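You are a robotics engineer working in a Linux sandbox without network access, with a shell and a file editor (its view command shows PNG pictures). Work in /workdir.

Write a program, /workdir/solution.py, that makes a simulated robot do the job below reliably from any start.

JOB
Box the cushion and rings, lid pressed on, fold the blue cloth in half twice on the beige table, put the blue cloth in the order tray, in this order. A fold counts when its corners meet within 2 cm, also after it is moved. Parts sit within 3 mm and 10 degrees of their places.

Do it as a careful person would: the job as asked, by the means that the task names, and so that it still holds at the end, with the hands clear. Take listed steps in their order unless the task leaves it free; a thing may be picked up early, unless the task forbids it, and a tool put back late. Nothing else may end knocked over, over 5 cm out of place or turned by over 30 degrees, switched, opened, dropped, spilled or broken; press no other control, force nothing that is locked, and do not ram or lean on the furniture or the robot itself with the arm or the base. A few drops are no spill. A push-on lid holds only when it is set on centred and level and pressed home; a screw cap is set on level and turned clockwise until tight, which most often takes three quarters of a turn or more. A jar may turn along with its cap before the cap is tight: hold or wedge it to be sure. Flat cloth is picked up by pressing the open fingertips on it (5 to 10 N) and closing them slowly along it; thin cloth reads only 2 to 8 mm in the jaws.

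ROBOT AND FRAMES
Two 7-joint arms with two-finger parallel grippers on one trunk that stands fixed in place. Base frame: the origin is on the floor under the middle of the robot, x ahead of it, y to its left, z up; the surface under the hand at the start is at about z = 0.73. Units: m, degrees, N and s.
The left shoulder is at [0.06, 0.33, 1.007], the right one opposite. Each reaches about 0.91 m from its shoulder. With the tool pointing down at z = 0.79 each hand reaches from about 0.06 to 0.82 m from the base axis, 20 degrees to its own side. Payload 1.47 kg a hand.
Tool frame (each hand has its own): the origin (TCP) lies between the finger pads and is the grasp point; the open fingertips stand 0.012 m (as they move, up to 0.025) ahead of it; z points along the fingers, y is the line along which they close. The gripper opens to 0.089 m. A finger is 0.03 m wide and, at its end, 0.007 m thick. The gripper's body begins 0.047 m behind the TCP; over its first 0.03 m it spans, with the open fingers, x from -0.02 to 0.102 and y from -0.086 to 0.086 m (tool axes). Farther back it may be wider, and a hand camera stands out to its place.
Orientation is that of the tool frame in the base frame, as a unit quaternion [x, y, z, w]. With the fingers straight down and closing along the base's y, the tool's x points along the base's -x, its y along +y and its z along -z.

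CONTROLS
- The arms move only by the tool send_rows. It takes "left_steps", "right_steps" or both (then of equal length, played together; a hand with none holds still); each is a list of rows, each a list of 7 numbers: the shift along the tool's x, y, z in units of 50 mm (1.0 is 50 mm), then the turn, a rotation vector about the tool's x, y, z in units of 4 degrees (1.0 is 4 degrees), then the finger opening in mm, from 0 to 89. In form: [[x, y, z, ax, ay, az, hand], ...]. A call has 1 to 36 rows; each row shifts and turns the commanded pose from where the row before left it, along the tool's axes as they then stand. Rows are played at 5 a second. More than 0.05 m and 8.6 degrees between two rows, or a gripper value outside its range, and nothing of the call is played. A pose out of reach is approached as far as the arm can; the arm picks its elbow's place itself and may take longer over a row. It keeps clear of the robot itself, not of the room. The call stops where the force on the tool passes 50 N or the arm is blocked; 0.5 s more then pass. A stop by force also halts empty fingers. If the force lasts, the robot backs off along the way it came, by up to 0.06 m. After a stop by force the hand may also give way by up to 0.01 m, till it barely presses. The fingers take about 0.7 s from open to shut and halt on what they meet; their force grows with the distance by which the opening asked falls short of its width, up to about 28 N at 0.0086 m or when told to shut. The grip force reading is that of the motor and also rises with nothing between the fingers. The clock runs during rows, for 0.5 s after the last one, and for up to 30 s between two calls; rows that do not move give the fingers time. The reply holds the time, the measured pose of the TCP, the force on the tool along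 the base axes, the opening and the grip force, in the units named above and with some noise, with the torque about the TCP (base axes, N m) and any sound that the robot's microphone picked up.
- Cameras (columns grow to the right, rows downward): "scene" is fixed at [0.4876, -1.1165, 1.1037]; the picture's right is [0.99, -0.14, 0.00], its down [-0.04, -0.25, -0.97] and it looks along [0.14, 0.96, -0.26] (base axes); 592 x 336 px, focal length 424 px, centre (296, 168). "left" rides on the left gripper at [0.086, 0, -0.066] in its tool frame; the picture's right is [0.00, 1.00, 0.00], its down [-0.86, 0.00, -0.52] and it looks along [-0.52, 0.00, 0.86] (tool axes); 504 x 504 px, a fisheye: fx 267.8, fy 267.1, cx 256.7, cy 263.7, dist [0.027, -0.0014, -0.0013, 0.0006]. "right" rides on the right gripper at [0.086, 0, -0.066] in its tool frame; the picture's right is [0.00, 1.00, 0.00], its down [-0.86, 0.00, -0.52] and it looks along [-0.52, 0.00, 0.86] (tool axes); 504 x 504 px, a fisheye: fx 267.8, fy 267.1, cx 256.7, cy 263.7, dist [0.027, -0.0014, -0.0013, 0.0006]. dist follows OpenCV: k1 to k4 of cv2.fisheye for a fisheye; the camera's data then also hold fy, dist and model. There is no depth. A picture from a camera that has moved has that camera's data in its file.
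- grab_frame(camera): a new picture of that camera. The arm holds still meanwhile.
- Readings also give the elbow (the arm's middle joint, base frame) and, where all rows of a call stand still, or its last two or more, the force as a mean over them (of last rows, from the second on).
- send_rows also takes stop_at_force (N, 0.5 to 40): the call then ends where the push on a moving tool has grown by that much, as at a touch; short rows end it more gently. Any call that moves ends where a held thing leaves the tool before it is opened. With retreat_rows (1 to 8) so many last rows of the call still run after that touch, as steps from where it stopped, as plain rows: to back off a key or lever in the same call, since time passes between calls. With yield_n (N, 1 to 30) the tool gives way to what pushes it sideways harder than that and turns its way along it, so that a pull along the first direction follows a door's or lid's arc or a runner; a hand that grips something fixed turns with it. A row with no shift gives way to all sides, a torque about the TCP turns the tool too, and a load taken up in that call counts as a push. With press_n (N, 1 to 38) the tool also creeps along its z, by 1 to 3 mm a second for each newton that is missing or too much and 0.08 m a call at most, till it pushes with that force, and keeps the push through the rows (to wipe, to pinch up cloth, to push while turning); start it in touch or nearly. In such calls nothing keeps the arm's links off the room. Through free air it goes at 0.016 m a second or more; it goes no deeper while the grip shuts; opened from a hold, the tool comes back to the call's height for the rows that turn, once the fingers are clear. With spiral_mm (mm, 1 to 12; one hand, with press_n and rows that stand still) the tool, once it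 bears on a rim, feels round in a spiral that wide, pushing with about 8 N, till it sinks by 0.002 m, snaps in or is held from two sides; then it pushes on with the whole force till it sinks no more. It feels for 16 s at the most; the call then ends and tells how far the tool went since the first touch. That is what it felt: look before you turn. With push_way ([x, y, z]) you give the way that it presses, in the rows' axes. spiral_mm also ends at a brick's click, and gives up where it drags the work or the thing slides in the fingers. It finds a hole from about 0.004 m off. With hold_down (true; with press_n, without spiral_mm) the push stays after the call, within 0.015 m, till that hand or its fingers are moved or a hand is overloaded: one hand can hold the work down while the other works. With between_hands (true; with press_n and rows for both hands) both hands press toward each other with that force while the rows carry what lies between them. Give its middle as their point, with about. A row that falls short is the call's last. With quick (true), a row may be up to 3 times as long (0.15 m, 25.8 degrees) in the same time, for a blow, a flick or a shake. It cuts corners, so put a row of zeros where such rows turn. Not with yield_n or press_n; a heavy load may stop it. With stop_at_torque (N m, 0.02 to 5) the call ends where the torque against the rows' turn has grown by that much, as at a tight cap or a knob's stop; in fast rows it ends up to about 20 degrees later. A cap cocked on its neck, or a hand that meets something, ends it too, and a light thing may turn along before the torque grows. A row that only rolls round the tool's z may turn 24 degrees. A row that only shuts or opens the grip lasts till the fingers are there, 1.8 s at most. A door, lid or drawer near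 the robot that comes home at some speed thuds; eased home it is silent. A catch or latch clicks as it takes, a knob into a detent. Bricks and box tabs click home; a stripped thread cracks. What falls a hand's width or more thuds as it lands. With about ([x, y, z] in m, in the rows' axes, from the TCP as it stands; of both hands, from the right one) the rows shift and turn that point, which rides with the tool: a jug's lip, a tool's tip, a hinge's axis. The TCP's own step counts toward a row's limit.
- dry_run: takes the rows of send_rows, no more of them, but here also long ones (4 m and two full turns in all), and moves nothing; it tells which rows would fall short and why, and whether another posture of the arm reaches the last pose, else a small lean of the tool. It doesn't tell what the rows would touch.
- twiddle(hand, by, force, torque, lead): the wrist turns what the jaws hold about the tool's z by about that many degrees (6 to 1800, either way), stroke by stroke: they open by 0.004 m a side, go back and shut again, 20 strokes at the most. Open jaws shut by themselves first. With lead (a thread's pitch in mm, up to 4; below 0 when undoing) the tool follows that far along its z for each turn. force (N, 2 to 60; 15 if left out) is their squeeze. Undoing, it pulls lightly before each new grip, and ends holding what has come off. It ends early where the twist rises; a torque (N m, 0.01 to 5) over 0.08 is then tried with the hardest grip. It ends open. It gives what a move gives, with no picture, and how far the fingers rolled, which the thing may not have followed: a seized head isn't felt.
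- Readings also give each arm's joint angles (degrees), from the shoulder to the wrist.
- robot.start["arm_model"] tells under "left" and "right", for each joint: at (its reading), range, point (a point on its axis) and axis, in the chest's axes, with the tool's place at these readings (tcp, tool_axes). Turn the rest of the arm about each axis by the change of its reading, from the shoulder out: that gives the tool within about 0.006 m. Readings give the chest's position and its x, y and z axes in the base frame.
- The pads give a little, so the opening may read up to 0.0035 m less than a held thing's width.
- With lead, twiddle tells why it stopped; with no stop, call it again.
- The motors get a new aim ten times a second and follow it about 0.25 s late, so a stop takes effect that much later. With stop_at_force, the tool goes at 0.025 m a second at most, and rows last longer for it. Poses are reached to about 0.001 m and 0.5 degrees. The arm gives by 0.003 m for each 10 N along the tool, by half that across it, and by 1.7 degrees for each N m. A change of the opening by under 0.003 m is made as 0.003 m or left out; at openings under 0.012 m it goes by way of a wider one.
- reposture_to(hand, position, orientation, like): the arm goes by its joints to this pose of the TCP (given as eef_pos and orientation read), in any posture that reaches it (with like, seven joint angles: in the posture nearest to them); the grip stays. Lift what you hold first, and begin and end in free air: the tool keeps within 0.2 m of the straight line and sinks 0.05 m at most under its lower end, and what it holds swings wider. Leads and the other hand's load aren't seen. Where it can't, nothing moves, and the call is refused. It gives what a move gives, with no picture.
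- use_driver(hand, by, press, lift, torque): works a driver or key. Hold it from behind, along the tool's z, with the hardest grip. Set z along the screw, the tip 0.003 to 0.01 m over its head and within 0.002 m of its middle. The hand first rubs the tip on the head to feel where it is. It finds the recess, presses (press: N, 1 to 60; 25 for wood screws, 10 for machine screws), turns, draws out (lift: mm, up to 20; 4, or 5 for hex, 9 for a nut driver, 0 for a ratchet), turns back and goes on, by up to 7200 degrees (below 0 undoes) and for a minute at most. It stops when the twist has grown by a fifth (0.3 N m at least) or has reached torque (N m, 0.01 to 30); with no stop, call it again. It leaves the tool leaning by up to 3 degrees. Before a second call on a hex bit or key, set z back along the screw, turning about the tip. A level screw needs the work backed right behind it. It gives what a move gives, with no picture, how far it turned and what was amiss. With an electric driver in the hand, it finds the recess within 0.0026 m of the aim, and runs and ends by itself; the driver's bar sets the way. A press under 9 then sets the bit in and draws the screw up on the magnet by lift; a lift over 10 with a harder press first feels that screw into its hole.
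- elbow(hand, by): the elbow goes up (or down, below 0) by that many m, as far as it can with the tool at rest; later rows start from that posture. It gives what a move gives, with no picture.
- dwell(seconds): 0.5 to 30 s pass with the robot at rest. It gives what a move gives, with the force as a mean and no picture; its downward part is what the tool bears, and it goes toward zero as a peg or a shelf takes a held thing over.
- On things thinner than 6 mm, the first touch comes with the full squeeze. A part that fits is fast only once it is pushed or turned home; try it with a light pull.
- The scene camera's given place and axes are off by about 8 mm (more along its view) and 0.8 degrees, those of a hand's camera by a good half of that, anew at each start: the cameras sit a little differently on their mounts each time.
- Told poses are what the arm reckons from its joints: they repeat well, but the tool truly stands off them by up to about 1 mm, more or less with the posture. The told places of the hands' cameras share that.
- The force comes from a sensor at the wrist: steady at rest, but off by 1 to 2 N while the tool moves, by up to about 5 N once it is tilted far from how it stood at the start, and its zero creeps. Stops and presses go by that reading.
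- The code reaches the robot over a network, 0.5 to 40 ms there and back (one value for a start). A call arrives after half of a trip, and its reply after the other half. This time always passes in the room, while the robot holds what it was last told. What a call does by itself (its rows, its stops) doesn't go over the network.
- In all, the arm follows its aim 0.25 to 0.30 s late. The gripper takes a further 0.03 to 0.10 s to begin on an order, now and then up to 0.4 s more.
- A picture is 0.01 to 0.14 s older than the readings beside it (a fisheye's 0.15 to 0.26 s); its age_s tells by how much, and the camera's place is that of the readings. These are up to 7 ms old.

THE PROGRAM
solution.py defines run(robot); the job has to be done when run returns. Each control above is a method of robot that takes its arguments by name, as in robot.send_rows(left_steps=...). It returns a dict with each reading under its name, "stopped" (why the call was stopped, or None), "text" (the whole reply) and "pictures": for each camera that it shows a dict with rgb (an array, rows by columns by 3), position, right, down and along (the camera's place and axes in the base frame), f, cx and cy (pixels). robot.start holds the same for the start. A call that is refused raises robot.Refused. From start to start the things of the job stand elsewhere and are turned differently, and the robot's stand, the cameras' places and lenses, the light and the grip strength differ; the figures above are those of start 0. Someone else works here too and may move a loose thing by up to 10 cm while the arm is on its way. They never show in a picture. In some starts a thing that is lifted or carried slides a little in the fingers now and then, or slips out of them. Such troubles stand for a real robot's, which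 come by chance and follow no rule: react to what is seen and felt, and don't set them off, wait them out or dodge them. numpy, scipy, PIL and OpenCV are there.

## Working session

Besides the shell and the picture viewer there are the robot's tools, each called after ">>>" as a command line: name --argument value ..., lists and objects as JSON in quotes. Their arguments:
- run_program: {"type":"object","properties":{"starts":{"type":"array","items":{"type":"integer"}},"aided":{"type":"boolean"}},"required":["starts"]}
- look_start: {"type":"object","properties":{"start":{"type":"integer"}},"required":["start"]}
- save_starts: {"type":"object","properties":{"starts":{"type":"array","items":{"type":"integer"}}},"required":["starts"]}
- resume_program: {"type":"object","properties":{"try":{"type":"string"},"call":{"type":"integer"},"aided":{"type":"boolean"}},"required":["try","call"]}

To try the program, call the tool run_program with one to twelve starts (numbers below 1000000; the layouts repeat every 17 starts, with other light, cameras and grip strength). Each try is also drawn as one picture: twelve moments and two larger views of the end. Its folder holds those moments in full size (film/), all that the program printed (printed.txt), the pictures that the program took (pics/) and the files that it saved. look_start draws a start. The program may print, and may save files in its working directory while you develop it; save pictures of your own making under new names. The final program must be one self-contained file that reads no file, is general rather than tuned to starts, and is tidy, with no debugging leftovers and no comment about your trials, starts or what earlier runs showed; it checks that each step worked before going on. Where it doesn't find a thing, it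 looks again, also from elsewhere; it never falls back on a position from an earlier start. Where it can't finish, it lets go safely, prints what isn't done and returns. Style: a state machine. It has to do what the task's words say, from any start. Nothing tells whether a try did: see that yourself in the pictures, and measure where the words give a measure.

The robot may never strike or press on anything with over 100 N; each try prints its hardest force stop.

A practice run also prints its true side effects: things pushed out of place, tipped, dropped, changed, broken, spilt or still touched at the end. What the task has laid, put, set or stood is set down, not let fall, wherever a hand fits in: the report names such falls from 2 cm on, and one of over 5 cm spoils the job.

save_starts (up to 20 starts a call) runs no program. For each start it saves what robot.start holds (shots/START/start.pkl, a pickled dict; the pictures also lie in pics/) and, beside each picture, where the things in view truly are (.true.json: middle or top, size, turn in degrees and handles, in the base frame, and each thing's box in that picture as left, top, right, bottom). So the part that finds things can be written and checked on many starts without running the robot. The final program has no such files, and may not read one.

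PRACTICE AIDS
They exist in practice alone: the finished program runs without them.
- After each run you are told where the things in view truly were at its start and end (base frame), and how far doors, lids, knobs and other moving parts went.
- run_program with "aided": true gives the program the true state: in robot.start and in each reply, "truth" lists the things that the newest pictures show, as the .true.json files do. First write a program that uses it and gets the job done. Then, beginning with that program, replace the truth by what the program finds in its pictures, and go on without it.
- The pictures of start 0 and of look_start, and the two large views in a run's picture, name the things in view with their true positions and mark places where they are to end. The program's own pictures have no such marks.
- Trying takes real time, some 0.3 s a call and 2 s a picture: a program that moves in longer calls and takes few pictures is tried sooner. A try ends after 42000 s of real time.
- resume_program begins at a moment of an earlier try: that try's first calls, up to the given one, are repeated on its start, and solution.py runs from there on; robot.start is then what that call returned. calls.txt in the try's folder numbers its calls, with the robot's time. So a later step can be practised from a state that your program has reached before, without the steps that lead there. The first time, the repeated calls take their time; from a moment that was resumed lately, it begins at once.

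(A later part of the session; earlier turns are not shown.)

View /workdir/v/a.png

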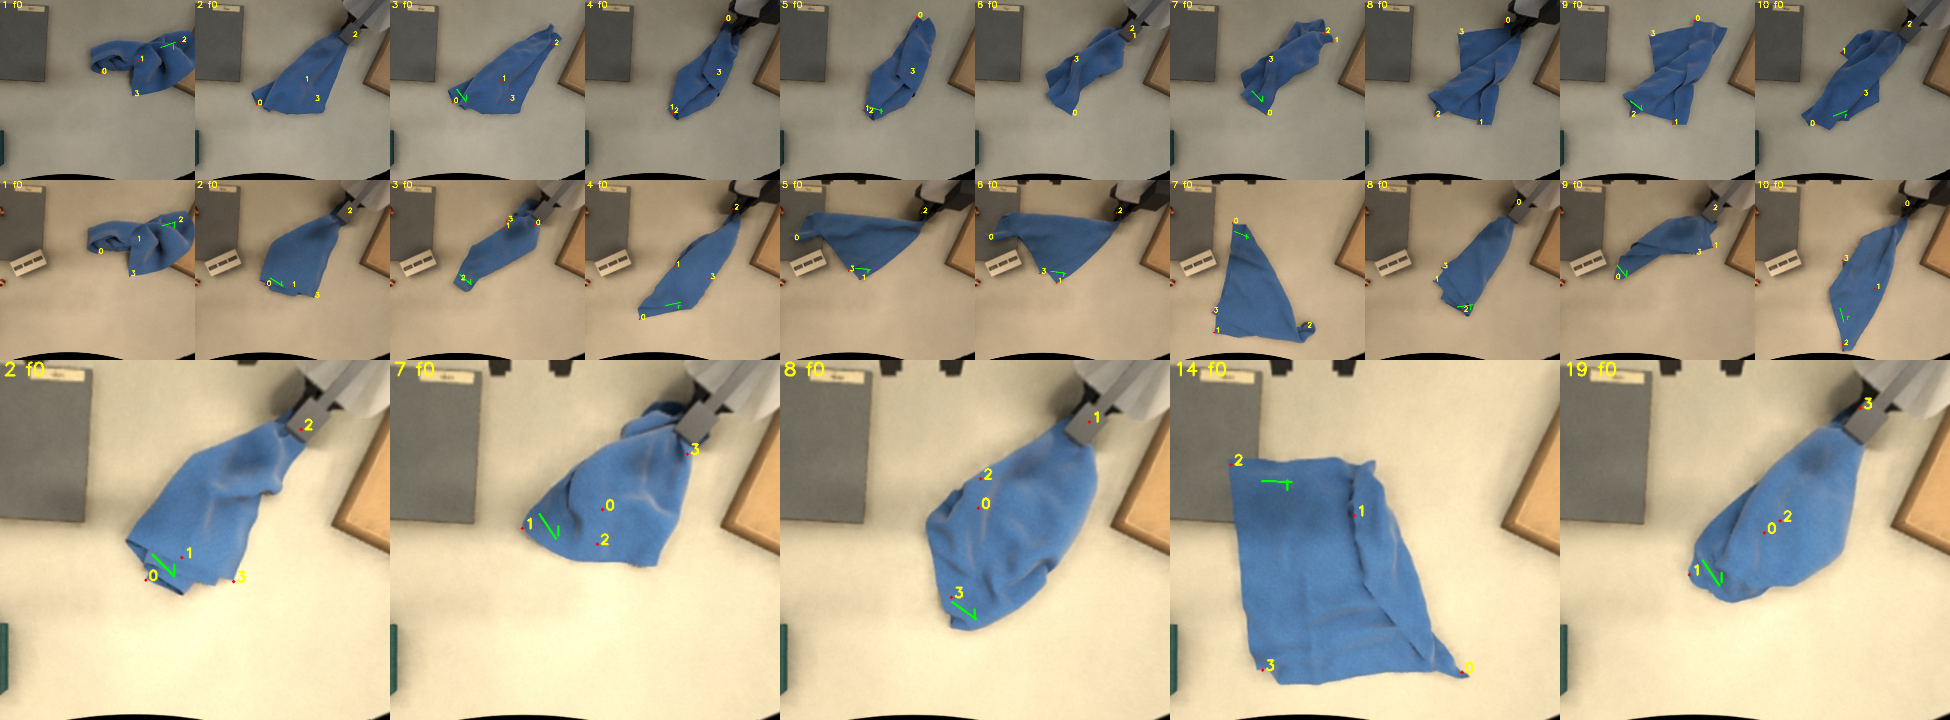

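```bash
cd /workdir; cat build.sh; wc dev/{motion,camera,parts,outline,cell,boxing,folding,job}.py; cat dev/job.py
```

```text
#!/bin/bash
cd /workdir/dev; cat motion.py camera.py parts.py outline.py cell.py boxing.py folding.py job.py "$@" > ../solution.py; python3 -m py_compile ../solution.py
   238   1011   9171 dev/motion.py
   146    708   6139 dev/camera.py
   310   1802  14480 dev/parts.py
   180   1040   8841 dev/outline.py
    40    197   1800 dev/cell.py
   463   2753  24735 dev/boxing.py
   742   4498  38788 dev/folding.py
    69    290   3467 dev/job.py
  2188  12299 107421 total


# --------------------------------------------------------------------------
# The state machine
# --------------------------------------------------------------------------

class State:
    """A step, how often it may be begun, and what frees the hands and follows when it fails."""

    def __init__(self, step, tries, recover, after_trouble=None):
        self.step, self.tries, self.recover, self.after_trouble = step, tries, recover, after_trouble


class Job:
    TIME_LIMIT = 2700
    ENDINGS = {"done": "done",
               "loose fold": "not done: the cloth lies folded in the tray, but its corners were not felt to meet"}

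    def __init__(self, robot):
        self.robot, self.cell = robot, Cell(robot)
        self.boxing, self.folding = boxing, folding = Boxing(self.cell), Folding(self.cell)
        self.states = {
            "survey": State(boxing.survey, 3, boxing.free_hand),
            "set box": State(boxing.set_box, 8, boxing.free_hand),
            "calibrate": State(boxing.calibrate, 4, boxing.free_hand),
            "cushion": State(boxing.put_cushion, 8, boxing.free_hand),
            "ring": State(boxing.put_ring, 18, boxing.free_hand),
            "lid": State(boxing.put_lid, 8, boxing.free_hand),
            "press": State(boxing.press_lid, 6, boxing.free_hand),
            "lane": State(folding.find_lane, 3, folding.free_hands),
            "size up": State(folding.size_up, 400, folding.free_hands),
            "draw out": State(folding.draw_out, 200, folding.free_hands, "size up"),
            "fetch": State(folding.fetch, 20, folding.free_hands, "size up"),
            "open": State(folding.open_out, 300, folding.free_right_hand),
            "turn out": State(folding.turn_out, 60, folding.free_hands, "size up"),
            "smooth": State(folding.smooth, 60, folding.free_hands, "size up"),
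            "turn over": State(folding.turn_over, 60, folding.free_hands, "size up"),
            "first fold": State(folding.first_fold, 60, folding.free_hands, "size up"),
            "turn strip": State(folding.turn_strip, 60, folding.free_hands, "size up"),
            "second fold": State(folding.second_fold, 60, folding.free_hands, "size up"),
            "check fold": State(folding.check_fold, 60, folding.free_hands, "size up"),
            "deliver": State(folding.deliver, 60, folding.free_hands, "size up"),
            "inspect": State(folding.inspect, 60, folding.free_hands, "size up"),
        }

    def attempt(self, step):
        """Runs a step; gives what it returns, or None if it failed."""
        try:
            return step()
        except (Trouble, self.robot.Refused, ValueError, IndexError) as trouble:
            print(f"  trouble: {trouble}")
            return None

    def run(self, name="survey"):
        while name in self.states and self.states[name].tries and self.cell.rig.reading["time"] < self.TIME_LIMIT:
            state = self.states[name]
            state.tries -= 1
            print(f"{self.cell.rig.reading['time']:4.0f} s: {name}")
            following = self.attempt(state.step)
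            if following is None:
                self.attempt(state.recover)
            name = following or state.after_trouble or name
        self.attempt(self.folding.free_hands)
        self.attempt(lambda: self.folding.withdraw(Cell.PARK))
        print(self.ENDINGS.get(name, f"not done: the step '{name}' and all that follows it"))


def run(robot):
    Job(robot).run()
```

```bash
cd /workdir; cat dev/folding.py | head -330
```

```text
# --------------------------------------------------------------------------
# Spreading, folding and delivering the cloth
# --------------------------------------------------------------------------

def leaning(hand, tips, yaw, way, most, farthest):
    """The pose with the shut fingertips at a point, leaning one way only as far as the reach needs."""
    for degrees in range(0, most + 1, 2):
        pose = tilted(tips, yaw, way, degrees)
        if in_reach(hand, pose, farthest):
            return pose
    return None


def slanted(pose, way, degrees):
    """A pose turned about its shut fingertips, so that the fingers slant more towards a heading."""
    turned = Pose(pose.p, pose.yaw, pose.lean + np.radians(degrees) * np.cross(-UP, at(direction(way), 0)))
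    return turned.shifted(tip_reach(0) * (pose.R - turned.R)[:, 2])


def tilted(tips, yaw, way, degrees):
    """The pose with the shut fingertips at a point and the fingers slanting towards a heading."""
    return slanted(Pose(tips + tip_reach(0) * UP, yaw), way, degrees)


def reaching(hand, tips, yaw):
    outward = heading(np.asarray(tips)[:2] - SHOULDER[hand])
    pose = leaning(hand, tips, yaw, outward, 70, 0.615)
    if pose is None:
        raise Trouble(f"the {hand} hand cannot reach its place")
    return pose


def pinching(hand, tips, yaw):
    """Like reaching, but with both fingertips at one height wherever that can be done."""
    outward = heading(np.asarray(tips)[:2] - SHOULDER[hand])
    return leaning(hand, tips, yaw, nearest_angle(yaw, outward, 180), 20, 0.63) or reaching(hand, tips, yaw)


def spaced(poses):
    """The hands' poses, with the left hand leaning outward where the wrists would be too near each other."""
    if len(poses) == 1:
        return poses
    across = (poses["right"].p - poses["left"].p)[:2]
    return {**poses, "left": slanted(poses["left"], heading(across),
                                     np.interp(np.linalg.norm(across), [0.11, 0.17], [16, 0]))}


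def cant(opening, thickness):
    """The slant at which one fingertip stands on cloth of this thickness and the other on the table."""
    return np.degrees(np.arcsin(thickness / (max(opening, 13) / 1000 + 0.007)))


def curve(*points):
    """A dozen points along the Bezier curve with these four control points."""
    u = np.linspace(0, 1, 13)[1:, None]
    return np.hstack([(1 - u) ** 3, 3 * u * (1 - u) ** 2, 3 * u ** 2 * (1 - u), u ** 3]) @ np.array(points)


class Grip:
    """A place where a hand pinches up a pleat, and the heading of that pleat into the cloth."""

    def __init__(self, xy, inward):
        self.xy, self.inward = np.asarray(xy, float), float(inward)

    @classmethod
    def near(cls, point, inward, inset):
        return cls(point + inset * inward, heading(inward))


class Folding:
    """Both hands' work on the cloth."""

    CLEAR_Z = TABLE_Z + 0.11
    ASIDE = Pose((0.5, 0.37, 1.02), 180)
    SIDE = {"left": 1, "right": -1}
    LAYER = 0.0027
    PRESSED_LAYER = 0.0013
    SKIM = 0.005
    INSET = 0.028
    LAST_NEW_START = 1700
    TRAY_TRACK = ((-0.185, 0.055), (-0.12, 0.088), (-0.06, 0.092), (0.01, 0.09), (0.055, 0.05), (0.09, 0.012))

    def __init__(self, cell):
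        self.cell, self.rig = cell, cell.rig
        self.held = {}
        self.opening, self.flap = 40, 0.04
        self.lane = None
        self.outline = None
        self.tried = Counter()
        self.draws = self.openings = self.folds = 0
        self.open_way = self.tray_floor = None
        self.calibrated = self.doubled = self.smoothed = self.held_far = self.met_on_table = False

    @property
    def may_start_anew(self):
        return self.rig.reading["time"] < self.LAST_NEW_START

    # ---- looking ----

    def tips(self, hand):
        pose = self.rig.pose(hand)
        return pose.p + tip_reach(0) * pose.R[:, 2]

    def go(self, paths, **options):
        for hand in paths:
            self.rig.lift_elbow(hand)
        if not self.rig.follow(paths, **options):
            raise Trouble(self.rig.reading["stopped"] or "a hand cannot reach its place")

    def withdraw(self, goals, **options):
        """Takes empty hands up and over to these poses."""
        for _ in range(2):
            for hand in goals:
                self.cell.rise(hand)
                self.rig.unwind(hand)
                self.rig.lift_elbow(hand)
            if self.rig.follow({hand: [goal] for hand, goal in goals.items()}, **options):
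                return
        raise Trouble("a hand cannot reach its place")

    def find_tray(self):
        """Finds the tray with the left hand's camera; gives the view that shows it."""
        places = [self.cell.tray.middle] if self.cell.tray else []
        for x, y in places + [(0.45, 0.36), (0.53, 0.40), (0.38, 0.28), (0.55, 0.22)]:
            self.withdraw({"left": reaching("left", (x - 0.02, y - 0.02, 1.01), 180), "right": Cell.PARK["right"]},
                          jaw=60, rest=2)
            view = self.cell.look("left")
            tray = spot_tray(view, Grid(view.p, 0.36, 0.0015))
            if tray:
                self.cell.tray = tray
                return view
        raise Trouble("the tray was not found")

    def observe(self):
        """The cloth's outline, from over the lane, or from over the tray if it lies there."""
        over = self.lane + (0.16, 0)
        for shift in ((0, 0), (0.12, 0), (0, -0.18), (-0.05, 0.1)):
            if not self.held:
                self.withdraw({"left": self.ASIDE})
            self.withdraw({"right": reaching("right", at(over + (-0.02, -0.08) + shift, 1.0), 180)}, rest=2)
            outline = Outline(self.cell.look(), over)
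            if not self.held and (not outline.found or self.cell.tray.distance(outline.centre) < 0):
                outline = Outline(self.find_tray(), self.cell.tray.middle)
            if outline.found:
                return outline
        raise Trouble("the cloth was not found")

    def sight(self, corners, z):
        """Takes each hand's camera over a corner, given as a guess and its outward heading, and finds it."""
        poses = {hand: reaching(hand, at(xy - 0.055 * direction(outward), TABLE_Z + 0.07),
                                nearest_angle(outward + 180, mid_yaw(hand, xy)))
                 for hand, (xy, outward) in corners.items()}
        self.withdraw(poses, jaw=20, rest=2)
        found = {}
        for hand, (xy, outward) in corners.items():
            view = self.cell.look(hand)
            sightings = (finder(view, xy, outward, z) for finder in (close_corner, outer_corner))
            found[hand] = next((place for place in sightings if place is not None), None)
            if found[hand] is None:
                raise Trouble("a corner of the cloth does not show clearly")
        return found

    def calibrate(self, corner, outward):
        """Finds the left camera's mounting error by looking at a flat corner from all round."""
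        views, sightings, z = [], [], TABLE_Z + 0.003
        for yaw, height in ((90, 0.07), (150, 0.13), (210, 0.07), (270, 0.07), (270, 0.13)):
            pose = reaching("left", at(corner + 0.05 * direction(yaw), TABLE_Z + height), yaw)
            self.go({"left": [pose]}, jaw=20, rest=2)
            view = self.cell.look("left")
            found = close_corner(view, corner, outward, z)
            if found is not None:
                views.append(view)
                sightings.append(found)
        if len(views) < 4:
            raise Trouble("the left camera could not be calibrated")
        self.cell.mounts["left"], self.calibrated = mount_from_point(views, sightings, z), True

    # ---- feeling ----

    def feel(self, hand, xy, way, z):
        """Presses the shut fingertips down, crosswise to a way, on what is about this high; gives its height."""
        down = reaching(hand, at(xy, z + 0.006), nearest_angle(way + 90, mid_yaw(hand, xy), 180))
        if np.linalg.norm(self.tips(hand)[:2] - xy) > 0.05:
            self.withdraw({hand: down.at_height(self.CLEAR_Z)}, jaw=0)
        above = down.shifted(0.035 * UP)
        self.go({hand: [self.rig.pose(hand).at_height(above.p[2]), above, down]}, jaw=0, step=0.02)
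        self.rig.press([hand], 5, 8)
        return self.tips(hand)[2]

    def corners_meet(self, hand, guess, outward, floor):
        """Presses the open corner flat. All four layers reach it if it is about as thick there as farther in."""
        out, z = direction(outward), floor + 0.005
        self.withdraw({hand: reaching(hand, at(guess - 0.066 * out, TABLE_Z + 0.08),
                                      nearest_angle(outward + 180, mid_yaw(hand, guess)))}, jaw=20, rest=2)
        corner = outer_corner(self.cell.look(hand), guess, outward, z)
        if corner is None:
            raise Trouble("a corner of the cloth does not show clearly")
        inner, outer = (self.feel(hand, corner - depth * out, outward, z) - floor for depth in (0.033, 0.013))
        print(f"  thickness: {1000 * outer:.1f} mm at the corner, {1000 * inner:.1f} mm farther in")
        return outer > 0.0037 and inner < 0.00515 and -0.0004 < inner - outer < 0.00095

    # ---- handling ----

    def wrist_yaw(self, hand, grip, turn):
        """Of the two yaws that fit a grip, the one that leaves the wrist more room for a turn."""
        middle = mid_yaw(hand, grip.xy)
        yaws = [nearest_angle(grip.inward + side, middle) for side in (0, 180)]
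        return min(yaws, key=lambda yaw: max(abs(yaw - middle), abs(yaw + turn - middle)))

    def stroke(self, jaws, ways, thickness=0.0, **options):
        """Takes the jaws through these openings with the fingertips pressed down.

        Where a hand has a way, one finger goes that way and the other stays, on cloth of this thickness.
        """
        rows = {}
        for hand, way in ways.items():
            start, first, poses = self.rig.pose(hand), self.rig.jaw[hand], []
            for jaw in jaws:
                pose = start.shifted((tip_reach(first / 1000) - tip_reach(jaw / 1000)) * start.R[:, 2])
                if way is not None:
                    pose = slanted(pose, way, cant(jaw, thickness) - cant(first, thickness))
                    pose = pose.shifted(abs(jaw - first) / 2000 * at(direction(way), 0))
                poses.append(pose)
            rows[hand] = [[*row[:6], jaw] for row, jaw in zip(self.rig.rows(hand, poses), jaws)]
        self.rig.send(rows, **options)

    def touch(self, poses, force):
        """Lowers the fingertips to these poses, or till they touch, and presses; the sensors' zeros creep."""
        zeros = {hand: np.clip(self.rig.force(hand)[2], -2, 2) for hand in poses}
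        for hand, pose in poses.items():
            sink = tip_reach(0) - tip_reach(self.rig.jaw[hand] / 1000)
            self.rig.move(hand, pose.shifted(-sink * UP), step=0.012, stop_at_force=0.6 * force)
        for hand, zero in zeros.items():
            self.rig.press([hand], force + zero, 3)

    def pinch(self, places, yaws, opening, force, sweep=None, thickness=0.0):
        """Presses the open fingertips evenly down and draws them together, or sweeps one towards the other."""
        rig, self.opening = self.rig, opening
        above = spaced({hand: reaching(hand, at(xy, self.CLEAR_Z), yaws[hand]) for hand, xy in places.items()})
        down = spaced({hand: slanted(pinching(hand, at(xy, TABLE_Z + 0.001), yaws[hand]), sweep or 0,
                                     cant(opening, thickness)) for hand, xy in places.items()})
        self.go({hand: [above[hand], down[hand].shifted(0.03 * UP)] for hand in places}, jaw=opening)
        self.touch(down, force)
        if sweep is None:
            rig.press(places, force, 4, yield_n=1)
        self.stroke([*np.linspace(opening, 13, round((opening - 13) / 4) + 1)[1:], 0, 0],
                    dict.fromkeys(places, sweep), thickness, press_n=force)
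        self.held.update(dict.fromkeys(places, 0.0))
        self.go({hand: [rig.pose(hand).shifted(0.015 * UP)] for hand in places}, step=0.008, rest=1)

    def take_edge(self, points, way, layers, flap):
        """Pins the cloth inside these points of an edge, and pushes a flap this wide up against the pin."""
        self.flap, opening = flap, flap + 0.002
        self.pinch({hand: xy + (opening / 2 - 0.01) * direction(way) for hand, xy in points.items()},
                   self.square_yaws(dict.fromkeys(points, way)), 1000 * opening, 12, way, layers * self.PRESSED_LAYER)
        self.check_holds()

    def level(self, xy):
        """Whether both fingertips find one surface here, clear of the board's edge and the tray's rim."""
        return abs(self.cell.tray.distance(xy)) > 0.035 and abs(self.cell.board.distance(xy)) > 0.028

    def can_pinch(self, hand, xy):
        return self.level(xy) and np.linalg.norm(xy - SHOULDER[hand]) < 0.74

    def take_pleats(self, grips, turns, openings=(40, 48)):
        """Pinches pleats up, from one opening after another till they hold. A narrow one takes fewer layers."""
        yaws = {hand: self.wrist_yaw(hand, grip, turns[hand]) for hand, grip in grips.items()}
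        for opening in openings:
            self.pinch({hand: grip.xy for hand, grip in grips.items()}, yaws, opening, min(opening / 4, 10))
            if all(self.rig.width(hand) > 0.0018 for hand in grips):
                break
        self.held.update({hand: yaws[hand] - grip.inward for hand, grip in grips.items()})
        self.check_holds()

    def check_holds(self):
        if not all(self.rig.width(hand) > 0.0015 for hand in self.held):
            raise Trouble("the cloth is not between the fingers")

    def let_go(self, hands):
        """Lowers the pleats to the table and strokes them open."""
        rig = self.rig
        for hand in hands:
            rig.move(hand, rig.pose(hand).shifted((TABLE_Z - 0.004 - self.tips(hand)[2]) * UP),
                     step=0.005, stop_at_force=2.5)
            rig.move(hand, rig.pose(hand).shifted(0.002 * UP))
        rig.set_jaws(hands, 13)
        self.stroke(np.linspace(13, min(self.opening + 12, 70), 8)[1:], dict.fromkeys(hands), press_n=5)
        for hand in hands:
            del self.held[hand]
        self.lift_off(hands)

    def yaws_for(self, inwards):
        """The yaws at which the held pleats point these ways, as far as the wrists turn."""
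        yaws = {}
        for hand, inward in inwards.items():
            now, middle = self.rig.pose(hand).yaw, mid_yaw(hand, self.lane + (0.2, 0))
            yaws[hand] = np.clip(nearest_angle(inward + self.held[hand], now), middle - 150, middle + 150)
        return yaws

    def stance(self, middle, z, span, across, yaws):
        """Both hands' poses at the ends of a level line, or the one hand's at its middle."""
        return {hand: reaching(hand, at(middle + self.SIDE[hand] * span / 2 * direction(across), z), yaw)
                for hand, yaw in yaws.items()}

    def play(self, stances, **options):
        self.go({hand: [spaced(stance)[hand] for stance in stances] for hand in stances[0]}, **options)

    def hang(self, middle, length, yaws):
        """Lifts the cloth clear of the table and takes it to a place; gives the hands' span."""
        tips = [self.tips(hand)[:2] for hand in sorted(yaws)]
        start, line = np.mean(tips, axis=0), tips[0] - tips[-1]
        span, across = np.linalg.norm(line), nearest_angle(heading(line), 90)
        now = {hand: self.rig.pose(hand).yaw for hand in yaws}
        self.play([self.stance(start + share * (middle - start),
                               TABLE_Z + np.interp(share, [0, 0.5], [0.4 * length, length + 0.045]),
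                               span, across + share * (90 - across),
                               {hand: now[hand] + share * (yaws[hand] - now[hand]) for hand in yaws})
                   for share in np.linspace(0, 1, 7)], step=0.035, rest=3)
        self.check_holds()
        return span

    def stretch(self, middle, span, yaws):
        """Draws the hands apart till the cloth between them is taut; gives their span."""
        z = self.tips("left")[2]

        def tension():
            return (self.rig.force("right") - self.rig.force("left"))[1] / 2
```

```bash
cd /workdir; sed -n 330,745p dev/folding.py
```

```text
        for _ in range(12):
            before, span = tension(), span + 0.01
            self.play([self.stance(middle, z, span, 90, yaws)], rest=3)
            self.check_holds()
            if tension() > before + 0.4:
                break
        return span - 0.005

    def lay(self, end, way, length, inwards):
        """Hangs the cloth up over the lane and trails it down, the hands moving one way to an end."""
        yaws, ahead, run = self.yaws_for(inwards), direction(way), length + 0.09
        self.smoothed = False
        run -= max(0, np.linalg.norm(end - run * ahead - SHOULDER["left"]) - 0.82)
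        over = np.maximum(end - run * ahead, (self.lane[0] + 0.1, -1))
        span = self.hang(over, length, yaws)
        if len(yaws) == 2:
            span = self.stretch(over, span, yaws)
        track = ((run, length + 0.045), (run, length + 0.015), (run - 0.07, length - 0.025), (0.025, 0.018), (0, 0.014))
        self.play([self.stance(end - to_go * ahead, TABLE_Z + height, span, 90, yaws) for to_go, height in track],
                  step=0.028)
        self.check_holds()

    def faces_out(self, grips):
        """Whether the cloth, held by these corners, has to be trailed away from the robot."""
        left = grips["left"].xy if "left" in grips else self.tips("left")[:2]
        return bool(direction(grips["right"].inward - 90) @ (left - grips["right"].xy) > 0)

    def spread(self, grips):
        """Hangs the cloth by two neighbouring corners and trails it out flat."""
        outward = self.faces_out(grips)
        inwards = {"left": -135, "right": 135} if outward else {"left": -45, "right": 45}
        self.take_pleats(grips, {hand: nearest_angle(inwards[hand] - grip.inward, 0) for hand, grip in grips.items()})
        self.lay(self.lane + (0.31 if outward else 0.02, 0), 0 if outward else 180, 0.275, inwards)
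        self.let_go(["left", "right"])
        self.held_far = outward

    def free_hands(self):
        """Lays down whatever the hands still hold."""
        if self.held:
            self.let_go(list(self.held))

    # ---- states ----

    def find_lane(self):
        """Finds the near end of the free lane between the tray and the board."""
        cell = self.cell
        self.find_tray()
        left, right = cell.tray.corners[:, 1].min(), cell.board.corners[:, 1].max()
        self.lane = np.array([max(cell.table.corner[0] + 0.08, 0.33), min((left + right) / 2, left - 0.18)])
        return "size up"

    def size_up(self):
        """Checks what the last step made of the cloth, and chooses the next, or a new start if none leads on."""
        self.outline = self.observe()
        self.doubled = self.doubled and self.outline.cover < 0.62
        step = self.fitting_step(Quad(self.outline))
        self.tried[step] += 1
        if step and self.tried[step] <= 4:
            return step
        self.folds, self.tried = 0, Counter()
        return "draw out"

    def fitting_step(self, quad):
        """The step that takes the cloth on from how it lies; None if there is none."""
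        if self.folds == 2:
            return "check fold" if quad.measures(0.157, 0.157, 0.02) else None
        if self.folds == 1:
            if quad.measures(0.154, 0.315, 0.012 if self.may_start_anew and not self.tried["turn strip"] else 0.025):
                return "turn strip"
            return "second fold" if quad.measures(0.31, 0.155, 0.025) else None
        smoothings = self.tried["smooth"] + self.tried["turn over"]
        leeway = 0.011 + 0.001 * smoothings
        if quad.measures(0.31, 0.31, leeway, leeway) and self.tried["first fold"] <= smoothings:
            return "first fold"
        if self.outline.cover > 0.85 and quad.measures(0.305, 0.305, 0.04, 0.07):
            return "turn over" if self.smoothed else "smooth"
        return "turn out" if self.outline.cover > 0.62 and self.hem_grips() else None

    def draw_out(self):
        """Hangs the cloth by a corner and trails it out along its diagonal."""
        outline, tips = self.outline, self.outline.rim[::3]
        way = self.open_way
        if way is None:
            corner = plainest(outline.corners) if outline.cover > 0.55 else None
            way = heading((corner.p if corner else SHOULDER["left"]) - outline.centre)
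            way += 0 if corner else 70 * self.draws
        inset, openings = (0.045, (30, 35, 42)) if self.doubled else (0.027, (40, 48))
        grips = (Grip.near(tip, outline.inward(tip), inset) for tip in tips[np.argsort(-tips @ direction(way))])
        grip = next((grip for grip in grips if self.can_pinch("left", grip.xy)), None)
        if grip is None:
            return "fetch"
        self.draws, self.openings, self.open_way = self.draws + 1, 0, way + 25
        self.withdraw({"right": Cell.PARK["right"]})
        self.take_pleats({"left": grip}, {"left": nearest_angle(-40, grip.inward) - grip.inward}, openings)
        self.open_way = None
        self.lay(self.lane + (0.01, 0.13), 140, 0.385, {"left": -40})
        return "open"

    def fetch(self):
        """Drags cloth that the left hand cannot take back into the lane with the right hand."""
        inside = self.outline.inside
        places = inside[np.argsort(np.linalg.norm(inside - self.outline.centre + (0.02, 0), axis=1))]
        place = next((xy for xy in places if self.level(xy)), places[0])
        self.take_pleats({"right": Grip(place, 0)}, {"right": 0}, (50,))
        yaw = self.rig.pose("right").yaw
        track = ((place, 0.2), (self.lane + (0.2, 0), 0.2), (self.lane + (0.1, 0), 0.03))
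        self.go({"right": [reaching("right", at(xy, TABLE_Z + height), yaw) for xy, height in track]}, step=0.03)
        self.let_go(["right"])
        return "size up"

    def neighbour(self, outline, held):
        """A grip on a corner next to the held one: a clean one, or else the blunt apex of a triangle."""
        corner = plainest(corner for corner in outline.corners if 0.245 < np.linalg.norm(corner.p - held) < 0.31
                          and max(leg.way @ unit(held - corner.p) for leg in corner.legs) > 0.95)
        if corner:
            return Grip.near(corner.p, corner.inward, 0.028)
        apex = outline.rim[outline.rim[:, 0] > outline.rim[:, 0].max() - 0.008].mean(0)
        if outline.farthest(held)[0] < held[0] + 0.14 < apex[0] and 0.22 < np.linalg.norm(apex - held) < 0.31:
            return Grip.near(apex, outline.inward(apex), 0.024)
        return None

    def open_out(self):
        """With one corner in the left hand, takes a neighbouring corner, or brings one to light.

        Cloth that does not reach a diagonal's length is not held by a corner, but its tail is one.
        """
        if not self.held:
            return "size up"
        outline, held = self.observe(), self.tips("left")[:2]
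        self.check_holds()
        tail, grip = outline.farthest(held), self.neighbour(outline, held)
        self.openings += 1
        diagonal = 0.335 if self.draws == self.openings == 1 else 0.297 if self.doubled else 0.311
        if np.linalg.norm(tail - held) < diagonal or self.openings > (5 if grip else 3):
            self.outline, self.open_way = outline, max(heading(tail - held), -35)
            self.let_go(["left"])
            return "draw out"
        if grip:
            self.spread({"right": grip})
            return "size up"
        ring = outline.rim[np.abs(np.linalg.norm(outline.rim - tail, axis=1) - 0.095) < 0.002]
        grips = (Grip.near(point, outline.inward(point, 0.03), 0.02) for point in ring)
        grip = max(grips, key=lambda grip: np.linalg.norm(grip.xy - held) + self.level(grip.xy))
        turn = nearest_angle(90 - heading(held - grip.xy), 0)
        self.take_pleats({"right": grip}, {"right": turn})
        self.lay(self.lane + (0.02, -0.03), 180, 0.24, {"left": -75, "right": grip.inward + turn})
        self.let_go(["right"])
        return "open"

    def free_right_hand(self):
        """After a miss of the right hand alone, the left one keeps its corner."""
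        if self.rig.width("left") < 0.0015 or self.tips("left")[2] > TABLE_Z + 0.03:
            self.free_hands()
        elif "right" in self.held:
            self.let_go(["right"])

    def hem_grips(self):
        """The ways in which both hands can take the ends of a side that lies straight."""
        choices = [{hand: Grip.near(*end, 0.028) for hand, end in zip(hands, hem)}
                   for hem in self.outline.hems() for hands in (("right", "left"), ("left", "right"))]
        return [grips for grips in choices if all(self.can_pinch(hand, grips[hand].xy) for hand in grips)]

    def turn_out(self):
        """Spreads the cloth anew by the two corners of a side that lies straight."""
        def awkward(grips):
            """Grows with the hands' lean, with a cloth laid away from the robot, and with crossed arms."""
            leans = [np.linalg.norm(pinching(hand, at(grip.xy, TABLE_Z), grip.inward).lean)
                     for hand, grip in grips.items()]
            return sum(leans) + 0.15 * self.faces_out(grips) + 5 * max(0, grips["right"].xy[1] - grips["left"].xy[1])

        self.spread(min(self.hem_grips(), key=awkward))
        return "size up"

    def square_yaws(self, ways):
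        """Yaws at which the jaws close along these headings, with the cameras clear of each other."""
        def handy(hand):
            now = self.rig.pose(hand)
            return np.clip(now.yaw, mid_yaw(hand, now.p) - 60, mid_yaw(hand, now.p) + 60)

        return {hand: nearest_angle(way + 90, 180 + 45 * self.SIDE[hand] if len(ways) == 2 else handy(hand), 180)
                for hand, way in ways.items()}

    def lift_off(self, hands):
        """Raises the fingers from the cloth, moving the jaws to shed a hem that clings to a tip."""
        rig = self.rig
        starts = {hand: rig.pose(hand) for hand in hands}
        rig.follow({hand: [start.shifted(0.025 * UP)] for hand, start in starts.items()}, step=0.013)
        rig.send({hand: [[0, 0, 0, 0, 0, 0, max(13, abs(rig.jaw[hand] - 40))]] * 3 for hand in hands})
        self.go({hand: [start.shifted(0.05 * UP)] for hand, start in starts.items()})

    def hop(self, poses, jaw, force):
        """Takes the fingertips over to these poses nearby, and presses them down there."""
        self.go({hand: [self.rig.pose(hand).at_height(pose.p[2] + 0.05), pose.shifted(0.05 * UP),
                        pose.shifted(0.025 * UP)] for hand, pose in poses.items()}, jaw=jaw, step=0.03)
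        self.touch(poses, force)

    def iron(self, ends, ways, gap):
        """Pins the cloth with one finger while the other, a gap higher, skims its top layer out to an edge."""
        yaws = self.square_yaws(ways)
        self.hop(spaced({hand: tilted(at(end - 0.073 * direction(ways[hand]), TABLE_Z + 0.001),
                                      yaws[hand], ways[hand], cant(22, gap)) for hand, end in ends.items()}), 22, 4)
        self.stroke(np.interp(range(1, 19), [0, 8, 18], [22, 62, 89]), ways, gap)
        self.lift_off(ends)

    def iron_corners(self, corners, gap):
        """Strokes corners out, as far as the board; each is given as its place and its outward heading."""
        ways = {hand: outward for hand, (_, outward) in corners.items()}
        ends = {hand: xy + 1.4 * min(0, self.cell.board.distance(xy)) * direction(outward)
                for hand, (xy, outward) in corners.items()}
        yaws = self.square_yaws(ways)
        self.withdraw({hand: reaching(hand, at(ends[hand] - 0.04 * direction(ways[hand]), self.CLEAR_Z), yaws[hand])
                       for hand in corners}, jaw=22)
        self.iron(ends, ways, gap)

    def slide(self, start, yaw, turn, goal):
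        """Presses the left hand's open fingers on the cloth, and so turns and slides it on the table."""
        def pose(xy, share):
            return pinching("left", at(xy, TABLE_Z + 0.001), yaw + share * turn)

        self.withdraw({"left": reaching("left", at(start, self.CLEAR_Z), yaw), "right": Cell.PARK["right"]}, jaw=89)
        self.go({"left": [pose(start, 0).shifted(0.02 * UP)]})
        self.touch({"left": pose(start, 0)}, 8)
        pressed = self.rig.pose("left").p[2] - pose(start, 0).p[2]
        path = [pose((goal[0], start[1]), 0.7), pose(goal, 1)]
        self.go({"left": [step.shifted(pressed * UP) for step in path]}, step=0.01, turn=4, rest=1, press_n=8)
        self.lift_off(["left"])

    def drop(self):
        """Opens the jaws and rises, for pleats that are held just over the table."""
        rig, hands = self.rig, list(self.held)
        rig.set_jaws(hands, 13)
        rig.set_jaws(hands, 36, 3)
        self.held.clear()
        self.go({hand: [rig.pose(hand).shifted(0.045 * UP)] for hand in hands}, step=0.02)

    def tip_flap(self, way):
        """Opens the jaws on a flap that stands in them, pushes it over one way and strokes it flat."""
        rig, ahead = self.rig, direction(way)
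        ends = {hand: self.tips(hand)[:2] + self.flap * ahead for hand in self.held}
        rig.set_jaws(ends, 13)
        self.held.clear()
        self.go({hand: [rig.pose(hand).shifted(at(along * ahead, up)) for along, up in ((0.045, 0), (0.06, 0.03))]
                 for hand in ends}, jaw=26, step=0.008)
        self.iron(ends, dict.fromkeys(ends, way), self.SKIM)

    def lay_flap(self, way, gap):
        """Lets go of a folded edge, presses the crease so that it no longer rolls, and strokes the flap out."""
        ahead, ways = direction(way), dict.fromkeys(self.held, way)
        ends, yaws = {hand: self.tips(hand)[:2] + self.flap * ahead for hand in ways}, self.square_yaws(ways)
        self.drop()
        self.hop(spaced({hand: reaching(hand, at(xy - 0.14 * ahead, TABLE_Z + 0.001), yaws[hand])
                         for hand, xy in ends.items()}), 13, 8)
        for short in (self.flap - 0.006, 0):
            self.iron({hand: xy - short * ahead for hand, xy in ends.items()}, ways, gap)

    def check_layers(self, hand, way):
        """Makes sure that no layer lies on the table behind the edge that this hand has lifted."""
        along = np.outer(np.linspace(-0.03, 0.04, 15), direction(self.rig.pose(hand).yaw))
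        points = np.insert(self.tips(hand)[:2] - 0.026 * direction(way) + along, 2, TABLE_Z + 0.004, axis=1)
        view = self.cell.look(hand)
        if view.sample(cloth_pixels(view), view.project(points[None])).mean() > 0.25:
            raise Trouble("a layer stayed behind")

    def put_back(self, edge, way):
        """Lays an edge down where it was taken from, and strokes it flat."""
        goals = {hand: at(xy + self.flap * direction(way), TABLE_Z + 0.018) for hand, xy in edge.items()}
        self.go({hand: [self.rig.pose(hand).shifted(goals[hand] - self.tips(hand))] for hand in edge}, step=0.015)
        self.tip_flap(way + 180)

    def fold(self, starts, ends, layers, flap, allowance):
        """Takes an edge beside these corners, carries it over on to the opposite corners and strokes it flat.

        It is laid an allowance off them, for the way that the layers shift in the later steps.
        """
        way, z = heading(sum(ends[hand] - starts[hand] for hand in starts)), TABLE_Z + layers * self.LAYER
        ahead, inward = direction(way), {hand: direction(way + 90 * self.SIDE[hand]) for hand in starts}
        edge = {hand: xy + self.INSET * inward[hand] for hand, xy in starts.items()}
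        yaws = self.square_yaws(dict.fromkeys(starts, way))

        def stance(hand, share, height):
            goal = ends[hand] + allowance + self.INSET * inward[hand]
            tips = at(edge[hand] + share * (goal - edge[hand]) + (1 - 2 * share) * flap * ahead, TABLE_Z + height)
            return slanted(reaching(hand, tips, yaws[hand]), way + 180, share * 12)

        def carry(*track):
            self.play([{hand: stance(hand, *point) for hand in starts} for point in track], step=0.018, rest=2)
            self.check_holds()

        try:
            self.take_edge(edge, way, layers, flap)
            carry((0.12, 0.05), (0.3, 0.09))
            self.check_layers("right", way)
        except Trouble:
            if self.held:
                self.put_back(edge, way)
            raise
        for track in (((0.5, 0.112), (0.72, 0.093)), ((0.88, 0.056), (0.97, 0.032)), ((0.93, 0.07), (0.97, 0.032))):
            carry(*track)
            seen = {hand: close_corner(self.cell.look(hand), ends[hand], way - 45 * self.SIDE[hand], z)
                    for hand in starts}
            shifts = {hand: xy - ends[hand] for hand, xy in seen.items() if xy is not None}
            ends.update({hand: seen[hand] for hand in shifts})
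            if track[-1][0] > 0.9 and all(shift @ ahead < 0.004 for shift in shifts.values()):
                break
        carry((1, z - TABLE_Z + 0.012))
        self.lay_flap(way, 0.003 + 0.001 * layers)

    def smooth(self):
        """Strokes all four corners out; a blunt one from behind the tip of the ear that may lie on top of it."""
        quad, self.smoothed = Quad(self.outline), True
        for left, right in ((2, 1), (3, 0)):
            pair = {"left": quad.corner(left), "right": quad.corner(right)}
            for hand, (xy, outward) in pair.items():
                shortfalls = np.arange(2 * self.outline.distance(xy) - 0.032, 0.004, -0.05)
                if len(shortfalls):
                    self.withdraw(Cell.PARK)
                for short in shortfalls:
                    self.iron_corners({hand: (xy - short * direction(outward), outward)}, 0.002)
            self.iron_corners(pair, 0.002)
        return "size up"

    def turn_over(self):
        """Turns the cloth over by the edge that was held last, so that what is tucked under comes to lie on top."""
        quad = Quad(self.outline)
        left, right = quad.corners[[2, 1] if self.held_far else [3, 0]]
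        way, end = (180, 0.055) if self.held_far else (0, 0.275)
        points = {}
        for hand, corner, other in (("left", left, right), ("right", right, left)):
            points[hand] = corner + (self.INSET + 1.4 * self.outline.distance(corner)) * unit(other - corner)
        self.take_edge(points, nearest_angle(heading(left - right) + 90, way, 180), 1, 0.046)
        self.lay(self.lane + (end, 0), way, 0.26, {"left": 270, "right": 90})
        self.held_far = not self.held_far
        self.tip_flap(way)
        return "size up"

    def first_fold(self):
        """Folds the far half of the cloth on to the near half."""
        quad, z = Quad(self.outline), TABLE_Z + 0.003
        if not self.calibrated:
            self.calibrate(*quad.corner(2))
        starts = self.sight({"left": quad.corner(2), "right": quad.corner(1)}, z)
        self.fold(starts, {"left": quad.corners[3], "right": quad.corners[0]}, 1, 0.035, (-0.005, 0.002))
        self.folds, self.open_way, self.doubled = 1, 225, True
        return "size up"

    def turn_strip(self):
        """Turns the strip to point away from the robot, with its open side to the right."""
        quad = Quad(self.outline)
        along = heading(quad.middles[2] - quad.middles[0])
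        goal = self.lane + (0.16, np.clip(-self.lane[1], -0.05, 0.05))
        self.slide(quad.corners.mean(0), along + 90, 180 - along, goal)
        return "size up"

    def second_fold(self):
        """Folds the far half of the strip on to the near half."""
        quad, z = Quad(self.outline), TABLE_Z + 0.006
        end, start = (self.sight({"right": quad.corner(k)}, z)["right"] for k in (0, 1))
        self.withdraw({hand: reaching(hand, at(quad.middles[1] + (0, 0.1 * side), self.CLEAR_Z), 180 + 90 * side)
                       for hand, side in self.SIDE.items()})
        self.fold({"left": quad.corners[2], "right": start}, {"left": quad.corners[3], "right": end},
                  2, 0.034 + 0.006 * self.tried["second fold"], (-0.011, -0.001))
        self.folds = 2
        return "size up"

    def check_fold(self):
        """Feels whether the corners meet on the table."""
        xy, outward = Quad(self.outline).corner(0)
        floor = self.feel("right", xy + 0.045 * direction(outward - 90), outward, TABLE_Z)
        self.met_on_table = self.corners_meet("right", xy, outward, floor)
        if not self.met_on_table and self.may_start_anew:
            self.folds, self.tried = 0, Counter()
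            raise Trouble("the cloth's corners do not meet")
        return "deliver"

    def deliver(self):
        """Squeezes the corner where the creases meet, and draws the cloth low over a corner of the tray."""
        corner, outward = Quad(self.outline).corner(2)
        self.find_tray()
        way = nearest_angle(self.cell.tray.yaw + 45, 110, 90)
        ahead, middle = direction(way), self.cell.tray.middle + 0.011 * direction(way - 45)
        self.tray_floor = self.feel("left", middle - 0.09 * ahead, way, TABLE_Z + 0.004)
        place, gate = corner - 0.021 * direction(outward), middle - 0.225 * ahead
        self.cell.rise("left")
        self.pinch({"left": place}, {"left": outward}, 80, 4)
        self.check_holds()
        track = [at(xy, TABLE_Z + 0.015)
                 for xy in curve(place, place + 0.07 * direction(outward), gate - 0.07 * ahead, gate)]
        track += [at(middle + along * ahead, TABLE_Z + height) for along, height in self.TRAY_TRACK]
        path, tail = [], place - 0.1 * direction(outward)
        for tips in track:
            tail = tips[:2] + 0.1 * unit(tail - tips[:2])
            path.append(reaching("left", tips, heading(tips[:2] - tail)))
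        self.go({"left": path}, step=0.018, rest=1)
        self.check_holds()
        self.drop()
        self.open_way = way + 180
        return "inspect"

    def inspect(self):
        """Makes sure that the cloth lies inside the tray, and that its corners still meet."""
        outline = Outline(self.find_tray(), self.cell.tray.middle)
        self.folds, self.tried = 0, Counter()
        if not outline.found or self.cell.tray.distance(outline.rim).max() > -0.002 or outline.cover > 0.33:
            raise Trouble("the cloth does not lie folded in the tray")
        quad = Quad(outline)
        xy, outward = quad.corner(np.argmax(quad.corners @ direction(self.open_way)))
        clear = self.cell.tray.distance(xy) < -0.014
        if clear and self.corners_meet("left", xy, outward, self.tray_floor) and self.met_on_table:
            return "done"
        if self.may_start_anew:
            raise Trouble("the cloth's corners no longer meet")
        return "loose fold"
```

```bash
cd /workdir; ls runs | tail -30; cat dev/full.py; grep -n -i "lane\|tail" runs/148_start165/printed.txt | head -40
```

```text
139_start144
139_start145
139_start146
139_start147
139_start148
139_start149
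139_start150
139_start151
139_start152
139_start153
140_start92
141_start92
142_start147
143_start147
144_start147
145_start147
146_start92
147_start92
148_start154
148_start155
148_start156
148_start157
148_start158
148_start159
148_start160
148_start161
148_start162
148_start163
148_start164
148_start165
def capped(job,minutes):
    def wrap(st):
        f=st.step
        def g():
            if time.time()-T0>60*minutes:
                for s in job.states.values(): s.tries=0
                raise Trouble('time cap')
            return f()
        st.step=g
    for st in job.states.values(): wrap(st)
def extras(job):
    global outer_corner
    import itertools
    F=job.folding; su=job.states['size up'].step; cm=F.corners_meet; oc=outer_corner
    def outer_corner(v,g,o,z):
        LAST['quiet']=True; LAST['state']='meet'; close_corner(v,g,o,z); LAST['state']=''; LAST['quiet']=False
        LAST['env']=r=oc(v,g,o,z); return r
    def sp(C,n): return int(max(np.linalg.norm((a-b)[:n]) for a,b in itertools.combinations(C,2))*1000+.5)
    def meet(h,g,o,*a):
        C0=truth(F.rig); r=cm(h,g,o,*a); C=truth(F.rig); C=C[np.argsort(C[:,2])]; A=np.array([direction(o-45),direction(o+45)])
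        print('       MEET',h[0],r,f'XY {sp(C0,2)}>{sp(C,2)} 3D {sp(C0,3)}>{sp(C,3)}',*[','.join(map(str,mm(d))) for d in (LAST['env']-C[:,:2])@A.T],'dz',mm(np.ptp(C[:,2]))); return r
    def size_up():
        n=su()
        if LAST.get('was')==0 and LAST.get('pairs') and F.open_way==225 and LAST.get('n')=='first fold':
            C=truth(F.rig); print('       STRIP',n,*[mm(C[b]-C[a]) for a,b in LAST['pairs']])
        LAST['was'],LAST['n']=F.folds,n
        return n
    job.states['size up'].step=size_up; F.corners_meet=meet
CAP=70
def run(robot):
    sys.stdout=open('log.txt','w',1)
    job=Job(robot); extras(job); capped(job,CAP)
    try: job.run()
    finally: finish()
_st=Folding.stroke
def _stroke(self,jaws,ways,*a,**k):
    f0=[self.rig.force(h)[2] for h in ways]; _st(self,jaws,ways,*a,**k)
    if not k: print('       PIN',*[f"{h[0]} {x:.1f}>{self.rig.force(h)[2]:.1f}" for h,x in zip(ways,f0)])
Folding.stroke=_stroke
```

```bash
cd /workdir; cat dev/cell.py; sed -n 1,60p dev/motion.py; cat seq.sh; nproc
```

```text
# --------------------------------------------------------------------------
# The work cell: the arms, their cameras and what stands fixed
# --------------------------------------------------------------------------

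class Cell:
    TRAVEL_Z = TABLE_Z + 0.105
    PARK = {"left": Pose((0.40, 0.34, 1.03), 180), "right": Pose((0.42, -0.33, 1.03), 180)}

    def __init__(self, robot):
        self.rig = Rig(robot)
        self.mounts = {hand: np.zeros(6) for hand in SHOULDER}
        self.table = Table()
        self.board = None
        self.tray = None

    def look(self, hand="right"):
        """A view from a hand's camera. The table's colour is known as the right one shows it."""
        return View(self.rig.picture(hand), self.mounts[hand], self.table,
                    self.table.colour if hand == "right" else None)

    def rise(self, hand):
        """Lifts an empty hand straight up to a safe height."""
        for _ in range(3):
            now = self.rig.pose(hand)
            if now.p[2] > self.TRAVEL_Z - 0.003 or self.rig.move(hand, now.at_height(self.TRAVEL_Z), step=0.02):
                return

    def travel(self, hand, goal, jaw=None):
        """Goes up to a safe height, across, and down to the goal; slowly with something in the hand."""
        now = self.rig.pose(hand)
        path = [now.at_height(self.TRAVEL_Z)] if now.p[2] < self.TRAVEL_Z - 0.003 else []
        path += [goal.at_height(self.TRAVEL_Z)] if goal.p[2] < self.TRAVEL_Z else []
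        if not self.rig.move(hand, *path, goal, jaw=jaw, step=0.02 if self.rig.squeeze(hand) > 10 else 0.045, rest=2):
            raise Trouble(self.rig.reading["stopped"] or f"the {hand} hand cannot reach its place")

    def look_from(self, pose):
        self.travel("right", pose)
        return self.look()
from collections import Counter

import cv2
import numpy as np
from scipy import ndimage
from scipy.optimize import least_squares
from scipy.spatial.transform import Rotation
from scipy.stats import theilslopes

# --------------------------------------------------------------------------
# Geometry
# --------------------------------------------------------------------------

UP = np.array([0.0, 0.0, 1.0])
TABLE_Z = 0.73
SHOULDER_Z = 1.007
SHOULDER = {"left": np.array([0.06, 0.33]), "right": np.array([0.06, -0.33])}


def rotation(vector):
    return Rotation.from_rotvec(vector).as_matrix()


def rotvec(matrix):
    return Rotation.from_matrix(matrix).as_rotvec()


def turn_z(degrees):
    return rotation(np.radians(degrees) * UP)


def unit(vector):
    vector = np.asarray(vector, float)
    return vector / (np.linalg.norm(vector) + 1e-12)


def heading(vector):
    return float(np.degrees(np.arctan2(vector[1], vector[0])))


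def direction(degrees):
    return np.array([np.cos(np.radians(degrees)), np.sin(np.radians(degrees))])


def nearest_angle(angle, to, period=360.0):
    return angle + period * np.round((to - angle) / period)


def at(xy, z):
    return np.array([xy[0], xy[1], z], float)


def tip_reach(opening):
    """How far the fingertips stand ahead of the TCP at this opening (m)."""
    return float(np.interp(opening, [0.0, 0.02, 0.04, 0.055, 0.07, 0.089],
                           [0.0250, 0.0250, 0.0238, 0.0217, 0.0184, 0.012]))


class Pose:
    """A tool pose: the TCP, the wrist's unwrapped yaw and a lean off the vertical.
#!/bin/bash
for d in $(ls -d runs/$1_start* | sort -t t -k3 -n); do echo -n "${d:14}: "; grep -E "^(draw out|open|turn out|smooth|turn over|first fold|turn strip|second fold|check fold|deliver|inspect|done|unfold|  trouble)" $d/log.txt | sed -e 's/draw out/D/;s/^open/o/;s/turn out/O/;s/smooth/s/;s/turn over/T/;s/first fold/F1/;s/turn strip/t/;s/second fold/F2/;s/check fold/C/;s/deliver/DL/;s/inspect/i/;s/  trouble: TRUTH.*/X/;s/  trouble:.*/!/' | tr '\n' ' ' ; echo; done
2
```

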